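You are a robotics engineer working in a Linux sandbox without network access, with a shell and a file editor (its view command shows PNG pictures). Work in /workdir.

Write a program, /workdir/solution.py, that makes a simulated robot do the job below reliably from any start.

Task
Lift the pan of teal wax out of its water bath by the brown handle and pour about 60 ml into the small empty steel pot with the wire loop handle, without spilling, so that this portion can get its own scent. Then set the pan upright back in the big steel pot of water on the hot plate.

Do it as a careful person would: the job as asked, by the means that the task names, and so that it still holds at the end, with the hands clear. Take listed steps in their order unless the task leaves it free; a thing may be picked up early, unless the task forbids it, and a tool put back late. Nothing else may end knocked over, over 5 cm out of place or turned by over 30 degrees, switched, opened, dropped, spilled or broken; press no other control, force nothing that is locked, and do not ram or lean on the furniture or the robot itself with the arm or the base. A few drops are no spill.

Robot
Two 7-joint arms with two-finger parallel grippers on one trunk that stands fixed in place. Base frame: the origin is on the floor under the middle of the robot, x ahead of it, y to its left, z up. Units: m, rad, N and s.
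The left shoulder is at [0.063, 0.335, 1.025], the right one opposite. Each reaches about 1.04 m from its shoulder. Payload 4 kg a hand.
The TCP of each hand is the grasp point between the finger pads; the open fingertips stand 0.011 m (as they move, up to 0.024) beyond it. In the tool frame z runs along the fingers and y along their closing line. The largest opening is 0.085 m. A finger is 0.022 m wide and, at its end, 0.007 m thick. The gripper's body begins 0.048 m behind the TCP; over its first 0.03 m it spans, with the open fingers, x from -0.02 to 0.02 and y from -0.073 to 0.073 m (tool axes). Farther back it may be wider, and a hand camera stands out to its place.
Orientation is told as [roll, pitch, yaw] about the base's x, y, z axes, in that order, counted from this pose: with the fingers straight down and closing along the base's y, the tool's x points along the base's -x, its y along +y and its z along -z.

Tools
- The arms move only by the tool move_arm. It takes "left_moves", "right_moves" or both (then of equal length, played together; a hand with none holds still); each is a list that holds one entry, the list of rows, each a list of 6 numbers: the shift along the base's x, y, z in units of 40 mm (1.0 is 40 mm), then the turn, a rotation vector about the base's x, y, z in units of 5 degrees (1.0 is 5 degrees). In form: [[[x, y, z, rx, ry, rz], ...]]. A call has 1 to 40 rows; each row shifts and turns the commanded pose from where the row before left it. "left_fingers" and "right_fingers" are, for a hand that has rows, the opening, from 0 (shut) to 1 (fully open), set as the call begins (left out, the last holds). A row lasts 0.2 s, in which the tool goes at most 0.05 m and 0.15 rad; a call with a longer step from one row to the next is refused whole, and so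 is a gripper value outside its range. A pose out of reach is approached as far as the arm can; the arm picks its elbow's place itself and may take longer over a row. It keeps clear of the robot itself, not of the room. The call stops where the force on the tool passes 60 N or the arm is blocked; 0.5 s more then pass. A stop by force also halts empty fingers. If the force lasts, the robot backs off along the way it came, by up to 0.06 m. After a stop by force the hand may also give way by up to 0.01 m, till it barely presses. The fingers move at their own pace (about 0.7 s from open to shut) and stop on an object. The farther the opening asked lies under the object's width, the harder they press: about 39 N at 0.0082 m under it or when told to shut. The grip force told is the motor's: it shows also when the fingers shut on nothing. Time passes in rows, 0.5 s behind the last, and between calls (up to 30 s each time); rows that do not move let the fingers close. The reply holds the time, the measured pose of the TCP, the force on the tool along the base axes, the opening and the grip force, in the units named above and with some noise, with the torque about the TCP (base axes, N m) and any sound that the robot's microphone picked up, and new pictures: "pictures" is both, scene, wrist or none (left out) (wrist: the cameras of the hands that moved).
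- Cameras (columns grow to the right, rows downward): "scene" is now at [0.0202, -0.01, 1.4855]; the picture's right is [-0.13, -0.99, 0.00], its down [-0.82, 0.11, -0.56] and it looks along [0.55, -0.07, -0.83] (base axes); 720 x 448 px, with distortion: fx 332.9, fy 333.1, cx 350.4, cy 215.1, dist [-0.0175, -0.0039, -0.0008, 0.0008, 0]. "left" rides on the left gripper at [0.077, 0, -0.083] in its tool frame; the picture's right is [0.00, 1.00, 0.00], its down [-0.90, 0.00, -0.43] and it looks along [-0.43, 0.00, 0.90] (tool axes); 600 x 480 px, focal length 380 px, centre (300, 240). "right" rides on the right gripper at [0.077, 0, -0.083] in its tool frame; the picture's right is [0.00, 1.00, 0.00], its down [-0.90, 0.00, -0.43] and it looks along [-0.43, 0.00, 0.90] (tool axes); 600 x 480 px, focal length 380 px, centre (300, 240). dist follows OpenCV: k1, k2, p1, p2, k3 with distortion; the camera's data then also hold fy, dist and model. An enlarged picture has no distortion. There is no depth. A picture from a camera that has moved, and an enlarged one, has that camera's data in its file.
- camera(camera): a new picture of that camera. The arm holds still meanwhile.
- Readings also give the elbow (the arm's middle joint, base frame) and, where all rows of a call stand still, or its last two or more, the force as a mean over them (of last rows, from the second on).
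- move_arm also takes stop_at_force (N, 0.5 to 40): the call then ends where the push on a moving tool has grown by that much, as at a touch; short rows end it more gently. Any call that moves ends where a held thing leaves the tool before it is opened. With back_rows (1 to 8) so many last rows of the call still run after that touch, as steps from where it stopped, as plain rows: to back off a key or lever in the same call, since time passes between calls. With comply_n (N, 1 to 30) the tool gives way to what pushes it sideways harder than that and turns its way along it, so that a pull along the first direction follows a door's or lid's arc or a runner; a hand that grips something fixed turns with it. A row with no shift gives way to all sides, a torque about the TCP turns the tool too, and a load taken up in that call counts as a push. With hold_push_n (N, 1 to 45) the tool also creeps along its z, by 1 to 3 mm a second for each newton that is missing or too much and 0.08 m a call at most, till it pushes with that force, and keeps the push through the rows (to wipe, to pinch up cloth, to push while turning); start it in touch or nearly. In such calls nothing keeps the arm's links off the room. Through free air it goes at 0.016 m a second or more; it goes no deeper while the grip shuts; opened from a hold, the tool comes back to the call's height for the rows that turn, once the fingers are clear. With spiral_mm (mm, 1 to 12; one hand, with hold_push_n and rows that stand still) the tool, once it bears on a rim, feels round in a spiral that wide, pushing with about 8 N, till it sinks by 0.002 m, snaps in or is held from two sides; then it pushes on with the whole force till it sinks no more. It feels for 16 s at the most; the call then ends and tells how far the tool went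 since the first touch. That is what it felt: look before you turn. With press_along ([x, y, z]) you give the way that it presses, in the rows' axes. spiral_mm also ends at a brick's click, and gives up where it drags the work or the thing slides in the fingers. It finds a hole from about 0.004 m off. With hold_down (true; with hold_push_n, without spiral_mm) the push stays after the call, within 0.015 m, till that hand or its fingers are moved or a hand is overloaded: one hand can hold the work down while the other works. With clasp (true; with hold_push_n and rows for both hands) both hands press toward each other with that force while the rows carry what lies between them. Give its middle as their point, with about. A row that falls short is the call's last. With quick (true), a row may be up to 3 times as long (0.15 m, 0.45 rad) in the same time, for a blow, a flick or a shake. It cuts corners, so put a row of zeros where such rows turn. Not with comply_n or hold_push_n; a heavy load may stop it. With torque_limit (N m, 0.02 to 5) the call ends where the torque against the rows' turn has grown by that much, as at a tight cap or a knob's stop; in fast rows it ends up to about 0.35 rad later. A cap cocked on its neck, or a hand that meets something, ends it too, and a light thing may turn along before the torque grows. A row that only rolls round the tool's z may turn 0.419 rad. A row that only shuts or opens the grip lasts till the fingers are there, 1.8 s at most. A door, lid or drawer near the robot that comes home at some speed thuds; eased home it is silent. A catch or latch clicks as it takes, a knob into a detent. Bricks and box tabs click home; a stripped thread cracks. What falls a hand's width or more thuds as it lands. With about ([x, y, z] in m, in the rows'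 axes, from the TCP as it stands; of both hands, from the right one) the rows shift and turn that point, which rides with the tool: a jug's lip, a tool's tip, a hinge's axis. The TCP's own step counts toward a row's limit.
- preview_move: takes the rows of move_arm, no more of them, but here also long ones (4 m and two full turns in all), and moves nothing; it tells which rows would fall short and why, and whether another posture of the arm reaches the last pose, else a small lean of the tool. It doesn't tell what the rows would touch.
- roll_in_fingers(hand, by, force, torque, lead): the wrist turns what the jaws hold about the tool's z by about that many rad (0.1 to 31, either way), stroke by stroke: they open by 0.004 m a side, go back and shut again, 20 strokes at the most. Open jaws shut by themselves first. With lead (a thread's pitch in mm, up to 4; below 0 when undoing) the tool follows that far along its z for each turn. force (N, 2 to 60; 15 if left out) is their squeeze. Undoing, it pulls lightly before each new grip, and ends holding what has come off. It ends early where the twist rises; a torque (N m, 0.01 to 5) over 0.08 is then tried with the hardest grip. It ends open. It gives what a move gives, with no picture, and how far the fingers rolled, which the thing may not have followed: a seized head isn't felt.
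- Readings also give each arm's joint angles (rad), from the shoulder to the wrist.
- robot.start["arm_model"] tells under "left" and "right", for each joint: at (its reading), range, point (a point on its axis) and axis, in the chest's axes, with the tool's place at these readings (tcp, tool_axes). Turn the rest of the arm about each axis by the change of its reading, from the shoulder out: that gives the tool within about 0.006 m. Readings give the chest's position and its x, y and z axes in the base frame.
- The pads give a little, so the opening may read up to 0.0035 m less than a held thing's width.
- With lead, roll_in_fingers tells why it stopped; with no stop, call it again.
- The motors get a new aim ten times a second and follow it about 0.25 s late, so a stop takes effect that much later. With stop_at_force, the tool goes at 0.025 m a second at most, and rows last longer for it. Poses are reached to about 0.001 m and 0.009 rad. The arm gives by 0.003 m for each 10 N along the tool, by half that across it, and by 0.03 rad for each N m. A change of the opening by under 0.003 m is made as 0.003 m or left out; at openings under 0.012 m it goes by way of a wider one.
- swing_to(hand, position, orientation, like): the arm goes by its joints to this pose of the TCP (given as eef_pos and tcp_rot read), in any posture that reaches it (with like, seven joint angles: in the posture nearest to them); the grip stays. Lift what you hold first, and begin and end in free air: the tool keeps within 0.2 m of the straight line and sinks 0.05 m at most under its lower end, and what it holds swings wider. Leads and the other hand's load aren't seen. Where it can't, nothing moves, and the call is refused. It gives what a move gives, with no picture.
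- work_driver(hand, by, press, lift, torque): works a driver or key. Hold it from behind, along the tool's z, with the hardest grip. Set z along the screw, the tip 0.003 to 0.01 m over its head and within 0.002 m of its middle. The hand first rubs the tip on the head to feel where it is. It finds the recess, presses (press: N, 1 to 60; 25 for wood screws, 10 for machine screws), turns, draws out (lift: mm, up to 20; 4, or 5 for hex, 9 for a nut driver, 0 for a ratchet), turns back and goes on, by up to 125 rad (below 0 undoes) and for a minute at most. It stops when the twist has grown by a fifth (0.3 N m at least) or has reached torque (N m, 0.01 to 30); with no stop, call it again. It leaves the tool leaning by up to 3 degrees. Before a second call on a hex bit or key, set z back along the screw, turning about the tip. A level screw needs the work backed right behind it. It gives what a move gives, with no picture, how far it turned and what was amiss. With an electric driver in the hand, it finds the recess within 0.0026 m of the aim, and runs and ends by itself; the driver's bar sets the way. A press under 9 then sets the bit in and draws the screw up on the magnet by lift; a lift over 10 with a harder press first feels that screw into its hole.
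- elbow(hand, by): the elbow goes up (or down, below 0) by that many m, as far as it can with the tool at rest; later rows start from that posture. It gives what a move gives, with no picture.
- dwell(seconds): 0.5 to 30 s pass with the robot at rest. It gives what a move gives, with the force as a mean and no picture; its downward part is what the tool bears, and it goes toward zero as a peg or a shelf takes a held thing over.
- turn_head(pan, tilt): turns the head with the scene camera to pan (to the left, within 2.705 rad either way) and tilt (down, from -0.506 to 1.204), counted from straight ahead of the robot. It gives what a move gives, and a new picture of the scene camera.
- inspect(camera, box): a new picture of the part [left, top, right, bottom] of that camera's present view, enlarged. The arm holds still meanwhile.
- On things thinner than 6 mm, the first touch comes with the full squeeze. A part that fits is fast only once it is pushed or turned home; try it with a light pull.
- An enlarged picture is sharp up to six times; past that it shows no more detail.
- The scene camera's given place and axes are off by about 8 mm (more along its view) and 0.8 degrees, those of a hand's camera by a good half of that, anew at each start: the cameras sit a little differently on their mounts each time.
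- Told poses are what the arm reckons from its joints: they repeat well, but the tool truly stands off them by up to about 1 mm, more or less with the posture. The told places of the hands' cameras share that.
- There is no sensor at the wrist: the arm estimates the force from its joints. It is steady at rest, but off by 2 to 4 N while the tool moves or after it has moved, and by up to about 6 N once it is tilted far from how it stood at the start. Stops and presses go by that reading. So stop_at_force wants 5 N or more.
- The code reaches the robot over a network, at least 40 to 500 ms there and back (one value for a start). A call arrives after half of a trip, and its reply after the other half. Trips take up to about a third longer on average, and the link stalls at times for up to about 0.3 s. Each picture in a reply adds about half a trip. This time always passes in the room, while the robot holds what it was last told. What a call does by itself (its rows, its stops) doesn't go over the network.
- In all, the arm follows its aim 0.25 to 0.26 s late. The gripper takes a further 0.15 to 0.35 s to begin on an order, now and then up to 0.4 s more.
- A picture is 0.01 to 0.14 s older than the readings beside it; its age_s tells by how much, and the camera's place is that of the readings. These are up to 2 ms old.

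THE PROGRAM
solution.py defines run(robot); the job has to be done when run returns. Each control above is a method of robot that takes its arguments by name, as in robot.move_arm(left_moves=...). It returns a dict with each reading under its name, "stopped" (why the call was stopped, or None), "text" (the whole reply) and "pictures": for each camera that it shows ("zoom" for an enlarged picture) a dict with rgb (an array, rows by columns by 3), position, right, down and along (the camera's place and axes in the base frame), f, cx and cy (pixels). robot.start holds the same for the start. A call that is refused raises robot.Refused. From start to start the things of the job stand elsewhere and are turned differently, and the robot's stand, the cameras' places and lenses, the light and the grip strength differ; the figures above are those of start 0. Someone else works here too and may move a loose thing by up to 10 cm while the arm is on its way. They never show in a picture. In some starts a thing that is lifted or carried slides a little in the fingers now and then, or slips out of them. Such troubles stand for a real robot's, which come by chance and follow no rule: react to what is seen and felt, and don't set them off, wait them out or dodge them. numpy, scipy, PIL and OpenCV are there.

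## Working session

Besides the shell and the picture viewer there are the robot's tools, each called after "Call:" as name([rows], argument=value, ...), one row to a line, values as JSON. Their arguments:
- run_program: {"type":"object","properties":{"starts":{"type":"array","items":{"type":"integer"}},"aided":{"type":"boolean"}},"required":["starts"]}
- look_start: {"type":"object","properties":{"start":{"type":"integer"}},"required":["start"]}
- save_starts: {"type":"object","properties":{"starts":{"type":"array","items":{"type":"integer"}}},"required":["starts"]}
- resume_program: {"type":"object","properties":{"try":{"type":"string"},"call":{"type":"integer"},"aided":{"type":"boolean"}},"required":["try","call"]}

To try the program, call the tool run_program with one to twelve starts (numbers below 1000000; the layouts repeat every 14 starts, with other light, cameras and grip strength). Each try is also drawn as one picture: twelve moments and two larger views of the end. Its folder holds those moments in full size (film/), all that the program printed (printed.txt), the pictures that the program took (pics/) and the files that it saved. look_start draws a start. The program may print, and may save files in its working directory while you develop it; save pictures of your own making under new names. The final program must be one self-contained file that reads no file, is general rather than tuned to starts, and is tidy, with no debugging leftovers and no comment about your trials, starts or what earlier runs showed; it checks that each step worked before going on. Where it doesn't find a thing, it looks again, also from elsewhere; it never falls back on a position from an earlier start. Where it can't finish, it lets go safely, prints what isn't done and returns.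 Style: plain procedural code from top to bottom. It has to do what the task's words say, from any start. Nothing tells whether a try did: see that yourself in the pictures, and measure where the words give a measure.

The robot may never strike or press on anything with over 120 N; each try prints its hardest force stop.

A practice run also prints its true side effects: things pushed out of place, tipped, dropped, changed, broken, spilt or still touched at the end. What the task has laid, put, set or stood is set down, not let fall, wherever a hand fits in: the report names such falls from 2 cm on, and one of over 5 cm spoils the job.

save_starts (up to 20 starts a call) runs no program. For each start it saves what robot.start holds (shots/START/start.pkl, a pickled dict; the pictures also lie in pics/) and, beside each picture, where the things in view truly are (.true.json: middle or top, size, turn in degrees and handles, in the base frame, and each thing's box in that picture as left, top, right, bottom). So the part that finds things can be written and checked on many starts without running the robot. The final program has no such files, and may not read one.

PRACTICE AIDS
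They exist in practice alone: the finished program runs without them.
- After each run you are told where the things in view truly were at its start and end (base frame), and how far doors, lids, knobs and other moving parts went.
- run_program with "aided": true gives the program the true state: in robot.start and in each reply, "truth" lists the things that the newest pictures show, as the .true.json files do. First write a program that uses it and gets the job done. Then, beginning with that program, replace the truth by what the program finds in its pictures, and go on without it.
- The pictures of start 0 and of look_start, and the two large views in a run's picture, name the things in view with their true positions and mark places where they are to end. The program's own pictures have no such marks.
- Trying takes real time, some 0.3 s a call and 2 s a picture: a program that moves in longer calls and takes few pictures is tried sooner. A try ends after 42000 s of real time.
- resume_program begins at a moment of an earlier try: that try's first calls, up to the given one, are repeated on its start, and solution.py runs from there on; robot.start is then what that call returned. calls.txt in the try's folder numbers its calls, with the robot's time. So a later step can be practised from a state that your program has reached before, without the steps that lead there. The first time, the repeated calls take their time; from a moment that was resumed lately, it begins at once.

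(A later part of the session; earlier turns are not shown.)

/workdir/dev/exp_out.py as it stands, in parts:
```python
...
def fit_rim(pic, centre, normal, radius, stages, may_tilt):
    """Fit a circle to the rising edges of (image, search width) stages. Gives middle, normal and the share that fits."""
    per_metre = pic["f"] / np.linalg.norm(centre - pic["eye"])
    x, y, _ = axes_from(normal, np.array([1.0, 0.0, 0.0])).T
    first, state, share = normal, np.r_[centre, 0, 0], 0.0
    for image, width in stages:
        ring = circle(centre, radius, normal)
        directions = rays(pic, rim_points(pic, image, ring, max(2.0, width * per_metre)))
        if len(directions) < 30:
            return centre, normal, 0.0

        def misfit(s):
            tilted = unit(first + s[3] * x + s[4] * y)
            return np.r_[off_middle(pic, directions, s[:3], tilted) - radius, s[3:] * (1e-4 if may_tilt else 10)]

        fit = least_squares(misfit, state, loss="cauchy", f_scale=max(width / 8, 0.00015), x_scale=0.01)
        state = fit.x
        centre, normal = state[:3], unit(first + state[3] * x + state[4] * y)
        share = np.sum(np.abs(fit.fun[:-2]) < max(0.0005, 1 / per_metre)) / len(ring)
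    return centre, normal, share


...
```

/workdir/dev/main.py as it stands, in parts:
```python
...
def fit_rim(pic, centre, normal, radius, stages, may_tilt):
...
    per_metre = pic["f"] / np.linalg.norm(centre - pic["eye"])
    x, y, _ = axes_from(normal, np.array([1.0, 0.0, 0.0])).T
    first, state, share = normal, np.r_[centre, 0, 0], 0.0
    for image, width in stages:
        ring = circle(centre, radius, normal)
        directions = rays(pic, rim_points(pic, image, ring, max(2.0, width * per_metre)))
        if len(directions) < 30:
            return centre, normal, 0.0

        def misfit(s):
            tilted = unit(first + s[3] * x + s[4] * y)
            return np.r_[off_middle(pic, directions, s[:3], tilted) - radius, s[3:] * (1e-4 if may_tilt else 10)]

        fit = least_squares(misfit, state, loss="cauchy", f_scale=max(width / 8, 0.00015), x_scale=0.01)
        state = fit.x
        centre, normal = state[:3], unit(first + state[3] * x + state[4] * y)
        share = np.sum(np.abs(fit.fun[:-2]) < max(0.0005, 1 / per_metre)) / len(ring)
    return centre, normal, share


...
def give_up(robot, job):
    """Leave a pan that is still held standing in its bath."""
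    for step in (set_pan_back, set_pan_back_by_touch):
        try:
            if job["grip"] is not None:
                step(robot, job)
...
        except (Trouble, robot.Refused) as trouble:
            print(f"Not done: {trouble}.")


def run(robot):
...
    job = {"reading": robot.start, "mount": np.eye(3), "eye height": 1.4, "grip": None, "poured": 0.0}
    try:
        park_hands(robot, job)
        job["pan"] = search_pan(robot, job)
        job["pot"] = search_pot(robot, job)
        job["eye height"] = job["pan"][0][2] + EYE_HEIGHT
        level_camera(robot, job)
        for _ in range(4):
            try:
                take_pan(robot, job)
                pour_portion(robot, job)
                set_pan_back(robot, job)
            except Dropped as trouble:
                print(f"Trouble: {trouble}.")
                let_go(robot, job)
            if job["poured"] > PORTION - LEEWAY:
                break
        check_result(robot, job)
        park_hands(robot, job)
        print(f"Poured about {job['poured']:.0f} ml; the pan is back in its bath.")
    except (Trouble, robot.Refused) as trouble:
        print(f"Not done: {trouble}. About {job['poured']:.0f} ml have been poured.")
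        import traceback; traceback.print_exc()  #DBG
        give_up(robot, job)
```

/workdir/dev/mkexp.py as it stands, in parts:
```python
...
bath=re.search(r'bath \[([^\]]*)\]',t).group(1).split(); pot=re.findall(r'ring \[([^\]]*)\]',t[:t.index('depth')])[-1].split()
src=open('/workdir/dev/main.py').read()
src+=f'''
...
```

Call:
run_program(starts=[38,40], aided=true)

```text
start 38: the program ran to its end; ended at 120 s after 76 calls; force stops 0; side effects: none; picture: runs/031_start38/film.png
truly, at the start (base frame, m): wax pan middle [0.395, 0.041, 0.998], turned 76.0 degrees; melting pot middle [0.802, 0.215, 0.909], turned -91.0 degrees; water bath top [0.381, -0.028, 0.953], turned -90.0 degrees; steel pot middle [0.381, -0.028, 0.987], turned -90.0 degrees; hot plate middle [0.381, -0.028, 0.915], turned -90.0 degrees; heat dial middle [0.291, -0.039, 0.912], turned to 0.0 degrees (shut 0.0, open 210.0); glue stick middle [0.519, -0.065, 0.927], turned -23.0 degrees; glue stick middle [0.519, -0.079, 0.923], turned -42.0 degrees; glue stick middle [0.519, -0.051, 0.924], turned -3.0 degrees; glue stick middle [0.519, -0.036, 0.924], turned -57.0 degrees; glue stick middle [0.533, -0.084, 0.925], turned -17.0 degrees; glue stick middle [0.533, -0.07, 0.925], turned -9.0 degrees; glue stick middle [0.533, -0.056, 0.925], turned -51.0 degrees; glue stick middle [0.533, -0.041, 0.927], turned -56.0 degrees; glue stick middle [0.547, -0.079, 0.927], turned -69.0 degrees; glue stick middle [0.547, -0.065, 0.928], turned -83.0 degrees
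truly, at the end (base frame, m): wax pan middle [0.394, 0.036, 0.998], turned 73.0 degrees; melting pot middle [0.802, 0.215, 0.909], turned -91.0 degrees; water bath top [0.381, -0.028, 0.953], turned -90.0 degrees; flower glass middle [0.429, 0.279, 0.913], turned -52.0 degrees; flower glass middle [0.486, 0.28, 0.913], turned -87.0 degrees; flower glass middle [0.372, 0.278, 0.913], turned -88.0 degrees; stirring spoon middle [0.41, 0.22, 0.887], turned 2.0 degrees; paper towel middle [0.399, 0.148, 0.881], its own corners [[0.296, 0.242, 0.88], [0.295, 0.057, 0.88], [0.502, 0.055, 0.881], [0.503, 0.24, 0.881]], 100% lying open; plastic stirrer middle [0.541, 0.029, 0.949], turned 13.0 degrees; steel pot middle [0.381, -0.028, 0.987], turned -90.0 degrees; flower glass middle [0.559, 0.272, 0.913], turned -90.0 degrees; flower glass middle [0.428, 0.337, 0.913], turned -46.0 degrees; paper towel middle [0.541, 0.144, 0.88], its own corners [[0.44, 0.232, 0.88], [0.445, 0.051, 0.88], [0.643, 0.056, 0.88], [0.638, 0.237, 0.88]], 100% lying open; flower glass middle [0.485, 0.338, 0.913], turned -78.0 degrees; set wax cup middle [0.513, 0.023, 0.916], turned -38.0 degrees; flower glass middle [0.371, 0.337, 0.913], turned -73.0 degrees
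truly, parts that move: heat dial turns from 0 (shut) to 210 (open) degrees: 0 at the start, 0 to 0 on the way, 0 at the end; lamp key slides from 0 (shut) to 2 (open) mm: -0 at the start, -0 to -0 on the way, -0 at the end
inject: pan unseen from here 36.5
inject: pan unseen from here 52.3
inject: pan unseen from here 68.0
inject: bath unseen
Not done: the big pot is not to be seen where the pan belongs. About 58 ml have been poured.
Not done: the big pot is not to be seen where the pan belongs.

start 40: the program ran to its end; ended at 144 s after 75 calls; force stops 0; side effects: none; picture: runs/031_start40/film.png
truly, at the start (base frame, m): wax pan middle [0.445, 0.041, 0.998], turned 76.0 degrees; melting pot middle [0.942, 0.323, 0.909], turned -12.0 degrees; steel pot middle [0.431, -0.028, 0.987], turned -90.0 degrees; flower glass middle [0.422, 0.278, 0.913], turned -88.0 degrees; heat dial middle [0.341, -0.039, 0.912], turned to 0.0 degrees (shut 0.0, open 210.0); flower glass middle [0.479, 0.279, 0.913], turned -52.0 degrees; hot plate middle [0.431, -0.028, 0.915], turned -90.0 degrees; flower glass middle [0.421, 0.337, 0.913], turned -73.0 degrees; stirring spoon middle [0.46, 0.22, 0.887], turned 2.0 degrees; flower glass middle [0.478, 0.337, 0.913], turned -46.0 degrees; flower glass middle [0.536, 0.28, 0.913], turned -87.0 degrees; paper towel middle [0.449, 0.148, 0.881], its own corners [[0.346, 0.242, 0.88], [0.345, 0.056, 0.88], [0.552, 0.055, 0.881], [0.553, 0.24, 0.881]], 100% lying open; flower glass middle [0.42, 0.395, 0.913], turned -77.0 degrees; front glass carton middle [0.472, 0.382, 0.912], turned -89.0 degrees; flower glass middle [0.535, 0.338, 0.913], turned -78.0 degrees; flower glass middle [0.477, 0.395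, 0.913], turned -79.0 degrees
truly, at the end (base frame, m): wax pan middle [0.446, 0.037, 0.998], turned 75.0 degrees; melting pot middle [0.942, 0.323, 0.909], turned -12.0 degrees; water bath top [0.431, -0.028, 0.953], turned -90.0 degrees; flower glass middle [0.479, 0.279, 0.913], turned -52.0 degrees; flower glass middle [0.536, 0.28, 0.913], turned -87.0 degrees; flower glass middle [0.422, 0.278, 0.913], turned -88.0 degrees; plastic stirrer middle [0.591, 0.029, 0.949], turned 13.0 degrees; stirring spoon middle [0.46, 0.22, 0.887], turned 2.0 degrees; paper towel middle [0.449, 0.148, 0.881], its own corners [[0.346, 0.242, 0.88], [0.345, 0.056, 0.88], [0.552, 0.055, 0.881], [0.553, 0.24, 0.881]], 100% lying open; flower glass middle [0.609, 0.272, 0.913], turned -90.0 degrees; steel pot middle [0.431, -0.028, 0.987], turned -90.0 degrees; paper towel middle [0.591, 0.144, 0.88], its own corners [[0.49, 0.232, 0.88], [0.495, 0.051, 0.88], [0.693, 0.056, 0.88], [0.688, 0.237, 0.88]], 100% lying open; flower glass middle [0.478, 0.337, 0.913], turned -46.0 degrees; flower glass middle [0.535, 0.338, 0.913], turned -78.0 degrees; set wax cup middle [0.563, 0.023, 0.916], turned -38.0 degrees; set wax cup middle [0.635, 0.091, 0.916], turned 94.0 degrees
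truly, parts that move: heat dial turns from 0 (shut) to 210 (open) degrees: 0 at the start, 0 to 0 on the way, 0 at the end; lamp key slides from 0 (shut) to 2 (open) mm: -0 at the start, -0 to -0 on the way, -0 at the end
inject: pan unseen from here 41.4
inject: pan unseen from here 59.8
inject: pan unseen from here 70.3
inject: bath unseen
Not done: the big pot is not to be seen where the pan belongs. About 64 ml have been poured.
Not done: the big pot is not to be seen where the pan belongs.
```

```bash
cd /workdir; python3 - <<'E'
s=open('dev/main.py').read()
old='''            if job["grip"] is not None:
                step(robot, job)
        except'''
new='''            if job["grip"] is not None:
                step(robot, job)
                print("The pan has been set back into its bath.")
        except'''
if old in s: s=s.replace(old,new)
s=s.replace('''"""Fit a circle to the rising edges of (image, search width) stages. Gives middle, normal and the share that fits."""''','''"""Fit a circle to rising edges, in stages of (image, search width). Gives middle, normal and share that fits."""''')
s=s.replace('''def run(robot):
    job = {''','''def run(robot):
    """Find the vessels, take the pan, pour, set it back and check the result."""
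    job = {''') if 'Find the vessels' not in s else s
open('dev/main.py','w').write(s)
E
sed '/#DBG/d' dev/main.py > solution.py; python3 -c "import solution"; python3 -m pyflakes solution.py 2>&1 | head; awk 'length>120{print FILENAME": "FNR}' solution.py; grep -n -i -E "dbg|traceback|open\(|start [0-9]|trial" solution.py; wc -l solution.py; sed -n '1,52p' solution.py; sed -n '/^# -* finding and measuring/,$p' solution.py
```

```text
python3.13: No module named pyflakes
813 solution.py
"""Pour about 60 ml of wax from the pan in the water bath into the small steel pot.

The left hand takes the handle with one pad above and one below, so that the pan cannot swing down
between the pads. The right hand only carries the camera that measures. A pose is a pair (position, axes).
The pan's pose has its origin in the middle of the rim, x toward the handle and z out of the opening.
The dict job holds the latest readings and what has been found out so far.
"""
import cv2
import numpy as np
from scipy import ndimage
from scipy.optimize import least_squares
from scipy.spatial.transform import Rotation

PORTION = 60.0              # ml
LEEWAY = 8.0                # ml; a portion that lacks more than this is topped up

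# Inner walls as (depth under the rim, radius), and other sizes of the vessels, in m.
PAN_WALL = np.array([(0, 0.0535), (0.030, 0.0518), (0.075, 0.0446), (0.078, 0.042)])
POT_WALL = np.array([(0, 0.0445), (0.018, 0.0430), (0.033, 0.0399), (0.045, 0.0355), (0.0484, 0.030)])
PAN_RIM, PAN_LIP = PAN_WALL[0, 1], 0.0565
POT_RINGS = (0.0445, 0.0500)
BATH_RINGS = (0.0750, 0.0780, 0.0825)
HANDLE_SPAN, HANDLE_TOP, HANDLE_THICKNESS = (0.072, 0.155), 0.008, 0.0132
POT_UNDER_PAN = 0.099       # the small pot's rim lies this far under the rim of the pan in its bath
BATH_UNDER_PAN = 0.008

GRIP_AT = 0.118             # from the pan's middle along the handle
GRIP_PITCH = np.radians(4)  # keeps the wrist above the things beside the bath
LIFT = 0.15
EYE_HEIGHT = 0.35           # of the measuring camera over the rim of the pan in its bath
SEAT_OFFSET = 0.009         # the pan stands off the bath's middle so that the fingers clear its rim
SLIDE_LIMIT = 0.025         # a pan that has slid this far in the fingers is set back and taken anew
LIP_BEHIND = 0.006          # the lip stays this far short of the pot's middle, as the stream arcs forward
RUN_UP = np.radians(8)      # a pour begins this far before the tilt at which the wax reaches the lip
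OVER_LIP = 31.0             # ml that still stand above the lip when the pour of a whole portion is cut

UP = np.array([0.0, 0.0, 1.0])
FINGERS_DOWN = np.diag([-1.0, 1.0, -1.0])
LEFT_SHOULDER = np.array([0.063, 0.335, 1.025])
CAMERA_AT, CAMERA_LOOKS = np.array([0.077, 0.0, -0.083]), np.array([-0.43, 0.0, 0.90])
HEAD_VIEWS = [(0.1, 0.75), (-0.1, 1.0), (0.6, 0.8), (-0.6, 0.8)]
HAND_VIEWS = [(0.45, -0.1, 1.0), (0.8, -0.1, 1.0), (0.8, 0.25, 1.0)]


class Trouble(Exception):
    """A step did not work."""


class Dropped(Trouble):
    """The pan is no longer in the hand."""


# ---------------------------------------------------------------- finding and measuring

def views_of_the_work(robot, job):
    for pan, tilt in HEAD_VIEWS:
        yield pinhole(robot.turn_head(pan=pan, tilt=tilt)["pictures"]["scene"])
    for point in HAND_VIEWS:
        yield watch(robot, job, np.array(point))


def search_pan(robot, job):
    """A rough pose of the standing pan."""
    for pic in views_of_the_work(robot, job):
        pan = pan_in(pic)
        if pan is not None:
            return pan
    raise Trouble("the pan of teal wax is not to be seen standing")


def search_pot(robot, job):
    """A rough place of the small pot."""
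    for pic in views_of_the_work(robot, job):
        pot = pot_in(pic, np.array([0.75, 0.1, job["pan"][0][2] - POT_UNDER_PAN]), 0.45)
        if pot is not None:
            return pot
    raise Trouble("the small steel pot is not to be seen")


def locate_pan(robot, job):
    """Measure the standing pan with the right camera. Gives its pose and the normal of its rim."""
    rough = job["pan"]
    for _ in range(4):
        pan = pan_in(watch(robot, job, rough[0] + 0.07 * UP), [rough[0]])
        if pan is not None and np.linalg.norm(pan[0] - rough[0]) < 0.05:
            pic = look_closely(robot, job, circle(pan[0], PAN_LIP + 0.008))
            centre, normal, share = fit_teal_rim(pic, pan[0], UP, PAN_RIM, True)
            if share > 0.85 and np.linalg.norm(centre - pan[0]) < 0.008:
                return (centre, pan[1]), normal
        rough = pan or search_pan(robot, job)
    raise Trouble("the pan is not to be seen from close by")


def level_camera(robot, job):
    """The standing pan's rim is level, which tells how the right camera sits on its mount."""
    (centre, axes), normal = locate_pan(robot, job)
    if normal[2] < np.cos(0.06):
        raise Trouble("the pan does not stand upright")
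    view, error = job["view"], np.cross(normal, UP)
    job["mount"] = turn(view["axes"].T @ error)
    job["pan"] = view["eye"] + turn(error) @ (centre - view["eye"]), axes


def locate_pot(robot, job):
    """Aim the right camera at the small pot and take its place from there."""
    pot = np.r_[job["pot"][:2], job["pan"][0][2] - POT_UNDER_PAN]
    for heading in (55, 55, 35, 70):
        seen = pot_in(watch(robot, job, pot + 0.08 * UP, heading), pot, 0.16)
        if seen is not None and np.linalg.norm(seen - pot) < 0.06:
            job["pot"] = seen
            return
        pot = search_pot(robot, job) if seen is None else seen
    raise Trouble("the small pot is not to be seen from close by")


def locate_bath(robot, job, near, within):
    """Aim the right camera at the big pot, whose rim lies within this distance of near, and take its place."""
    for heading in (55, 40, 70):
        bath = bath_in(watch(robot, job, near + 0.08 * UP, heading), near, within)
        if bath is not None:
            job["bath"] = bath
            return
    raise Trouble("the big pot is not to be seen where the pan belongs")


def see_grip(robot, job):
    """Look how the pan sits in the fingers now, from elsewhere if need be. Gives the picture."""
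    tool, pan = tool_pose(job), held_pan(job)
    for margin, heading in ((0.02, None), (0.09, None), (0.04, 55), (0.04, 35)):
        if heading is not None:
            watch(robot, job, pan[0] - 0.05 * UP, heading)
        pic = look_closely(robot, job, circle(pan[0], PAN_LIP + margin, pan[1][:, 2]))
        for guess in [pan[0], *pan_candidates(pic)]:
            centre, normal, share = fit_teal_rim(pic, guess, pan[1][:, 2], PAN_RIM, True)
            if share > 0.85 and np.linalg.norm(centre - pan[0]) < 0.08:
                job["grip"] = chain(inverse(tool), (centre, axes_from(normal, tool[0] - centre)))
                return pic
    raise Trouble("the pan is not to be seen in the hand")


def measure_fill(robot, job):
    """Millilitres in the held pan once the wax is still, from two pictures that agree."""
    job["reading"] = robot.dwell(seconds=1.5)
    fills = []
    for _ in range(5):
        pic = see_grip(robot, job)
        centre, axes = held_pan(job)
        depth = wax_depth(pic, centre, axes[:, 2], PAN_WALL, (0.017, 0.068))
        if depth is not None:
            fills.append(volume_under(PAN_WALL, depth))
        if len(fills) > 1 and abs(fills[-1] - fills[-2]) < 4:
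            return np.mean(fills[-2:])
    raise Trouble("the level of the wax in the pan is not to be seen")


def measure_pot(robot, job):
    """Millilitres in the small pot, or None if their level is not to be seen."""
    pic = look_closely(robot, job, circle(job["pot"], POT_RINGS[1] + 0.012))
    centre, _, share = fit_teal_rim(pic, job["pot"], UP, POT_RINGS[0], False)
    depth = wax_depth(pic, centre, UP, POT_WALL, (0.018, 0.047)) if share > 0.5 else None
    return depth and volume_under(POT_WALL, depth)


# ---------------------------------------------------------------- the steps of the job

def let_go(robot, job):
    """Open the fingers in two steps, draw them off the handle and rise."""
    job["grip"] = None
    set_fingers(robot, job, 0.4)
    set_fingers(robot, job, 1.0)
    move_hand(robot, job, "left", drawn_back(tool_pose(job)), step=0.02)
    move_hand(robot, job, "left", raised(tool_pose(job), 0.08))


def close_on_handle(robot, job):
    """Come from behind along the handle and shut the fingers. Tells whether they have it."""
    pan = job["pan"]
    behind = drawn_back(grasp_pose(pan))
    move_hand(robot, job, "left", raised(behind, 0.08))
    move_hand(robot, job, "left", behind, step=0.03)
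    again = pan_in(look(robot, job), [pan[0]])
    if again is None or not close_to(again, pan, 0.006, 0.04):
        move_hand(robot, job, "left", raised(behind, 0.08))
        return False
    if reach(robot, job, "left", grasp_pose(pan), step=0.02, stop_at_force=10):
        expected = chain(inverse(tool_pose(job)), pan)
        set_fingers(robot, job, 0.0)
        if abs(job["reading"]["left_width"] - HANDLE_THICKNESS) < 0.004:
            job["grip"] = expected
            see_grip(robot, job)
            job["first grip"] = job["grip"]
            if close_to(job["grip"], expected, 0.02, 0.2):
                return True
    let_go(robot, job)
    return False


def take_pan(robot, job):
    """Take the pan by its handle and lift it straight out of the bath."""
    for _ in range(4):
        job["pan"], _ = locate_pan(robot, job)
        locate_bath(robot, job, job["pan"][0] - BATH_UNDER_PAN * UP, 0.03)
        if close_on_handle(robot, job):
            break
    else:
        raise Trouble("the handle could not be grasped")
    carry(robot, job, raised(seat_pose(job), 0.025), step=0.01)
    see_grip(robot, job)
    carry(robot, job, raised(seat_pose(job), LIFT))
    see_grip(robot, job)


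def tip_pan(robot, job, fill, amount):
    """Pour this amount in one brisk go, since a slow pour runs down the pan's outside.

    Tells whether it did; it does not if the pot is no longer under the lip.
    """
    first = tilt_that_keeps(fill) - RUN_UP
    last = tilt_that_keeps(fill - amount - OVER_LIP * (amount / PORTION) ** 0.3)
    carry(robot, job, pouring_pose(job["pot"], first, lift=0.012))
    see_grip(robot, job)
    pic = past_pan(look_closely(robot, job, circle(job["pot"], 0.09)), held_pan(job))
    pot = pot_in(pic, job["pot"], 0.015, cell=0.001)
    if pot is None:
        return False
    carry(robot, job, pouring_pose(pot, first))
    tilts = np.r_[first + (last - first) * easing(10), [last] * 7, last + (first - last) * easing(5), [first] * 10]
    lead_pan(robot, job, [pouring_pose(pot, tilt) for tilt in tilts])
    return True


def pour_portion(robot, job):
    """Pour until the portion is in the pot, judged by what the pan has lost and what the pot shows.

    It ends early if the pan has slid so far in the fingers that it has to be taken anew.
    """
    tipped = False
    for _ in range(6):
        locate_pot(robot, job)
        carry(robot, job, carried(job, pouring_pose(job["pot"], 0.5)))
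        fill = measure_fill(robot, job)
        job["poured"] = job.setdefault("first fill", fill) - fill
        if tipped:
            shown = measure_pot(robot, job)
            if shown is not None and abs(shown - job["poured"]) > 20:
                raise Trouble(f"the pan has lost {job['poured']:.0f} ml, but the pot shows {shown:.0f} ml")
        if job["poured"] > PORTION - LEEWAY or not close_to(job["grip"], job["first grip"], SLIDE_LIMIT, 0.35):
            return
        tipped |= tip_pan(robot, job, fill, PORTION - job["poured"])
        see_grip(robot, job)
        carry(robot, job, carried(job, held_pan(job)))
    raise Trouble("the portion could not be poured")


def over_seat(job, height):
    """The pan's pose at this height over its seat, leaning a little so that the wrist stays high."""
    centre, axes = seat_pose(job)
    return centre + height * UP, axes @ turn([0, -GRIP_PITCH, 0])


def seat_and_let_go(robot, job):
    """Lower the pan until it meets something, and let go if that is the bath's floor. Tells whether it did."""
    bring(robot, job, over_seat(job, -0.004), stop_at_force=6)
    seated = held_pan(job)[0][2] < job["pan"][0][2] + 0.01
    if seated:
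        let_go(robot, job)
    return seated


def set_pan_back(robot, job):
    """Bring the pan over the bath, lower it until it stands, and let go."""
    for _ in range(3):
        carry(robot, job, carried(job, held_pan(job)))
        locate_bath(robot, job, job["bath"], 0.13)
        carry(robot, job, raised(seat_pose(job), LIFT))
        see_grip(robot, job)
        if bath_in(look(robot, job), job["bath"], 0.01) is None:
            continue
        carry(robot, job, over_seat(job, 0.1))
        see_grip(robot, job)
        if bring(robot, job, over_seat(job, 0.015), stop_at_force=10):
            see_grip(robot, job)
            if seat_and_let_go(robot, job):
                return
    raise Trouble("the pan could not be set back into the bath")


def set_pan_back_by_touch(robot, job):
    """Feel for the bath's floor where the bath was last seen."""
    carry(robot, job, carried(job, held_pan(job)))
    carry(robot, job, over_seat(job, LIFT))
    if not seat_and_let_go(robot, job):
        carry(robot, job, over_seat(job, LIFT))
        raise Trouble("the pan is still in the hand, as it found no safe stand")


def check_result(robot, job):
    """The pan has to stand upright in the bath, and the portion has to be about right."""
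    (centre, _), normal = locate_pan(robot, job)
    locate_bath(robot, job, job["bath"], 0.13)
    if np.linalg.norm(centre - BATH_UNDER_PAN * UP - job["bath"]) > 0.028 or normal[2] < np.cos(0.1):
        raise Trouble("the pan does not stand upright in the bath")
    if not PORTION - LEEWAY < job["poured"] < PORTION + 1.5 * LEEWAY:
        raise Trouble(f"the portion is not close to {PORTION:.0f} ml")


def give_up(robot, job):
    """Leave a pan that is still held standing in its bath."""
    for step in (set_pan_back, set_pan_back_by_touch):
        try:
            if job["grip"] is not None:
                step(robot, job)
                print("The pan has been set back into its bath.")
        except (Trouble, robot.Refused) as trouble:
            print(f"Not done: {trouble}.")


def run(robot):
    """Find the vessels, take the pan, pour, set it back and check the result."""
    job = {"reading": robot.start, "mount": np.eye(3), "eye height": 1.4, "grip": None, "poured": 0.0}
    try:
        park_hands(robot, job)
        job["pan"] = search_pan(robot, job)
        job["pot"] = search_pot(robot, job)
        job["eye height"] = job["pan"][0][2] + EYE_HEIGHT
        level_camera(robot, job)
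        for _ in range(4):
            try:
                take_pan(robot, job)
                pour_portion(robot, job)
                set_pan_back(robot, job)
            except Dropped as trouble:
                print(f"Trouble: {trouble}.")
                let_go(robot, job)
            if job["poured"] > PORTION - LEEWAY:
                break
        check_result(robot, job)
        park_hands(robot, job)
        print(f"Poured about {job['poured']:.0f} ml; the pan is back in its bath.")
    except (Trouble, robot.Refused) as trouble:
        print(f"Not done: {trouble}. About {job['poured']:.0f} ml have been poured.")
        give_up(robot, job)
```

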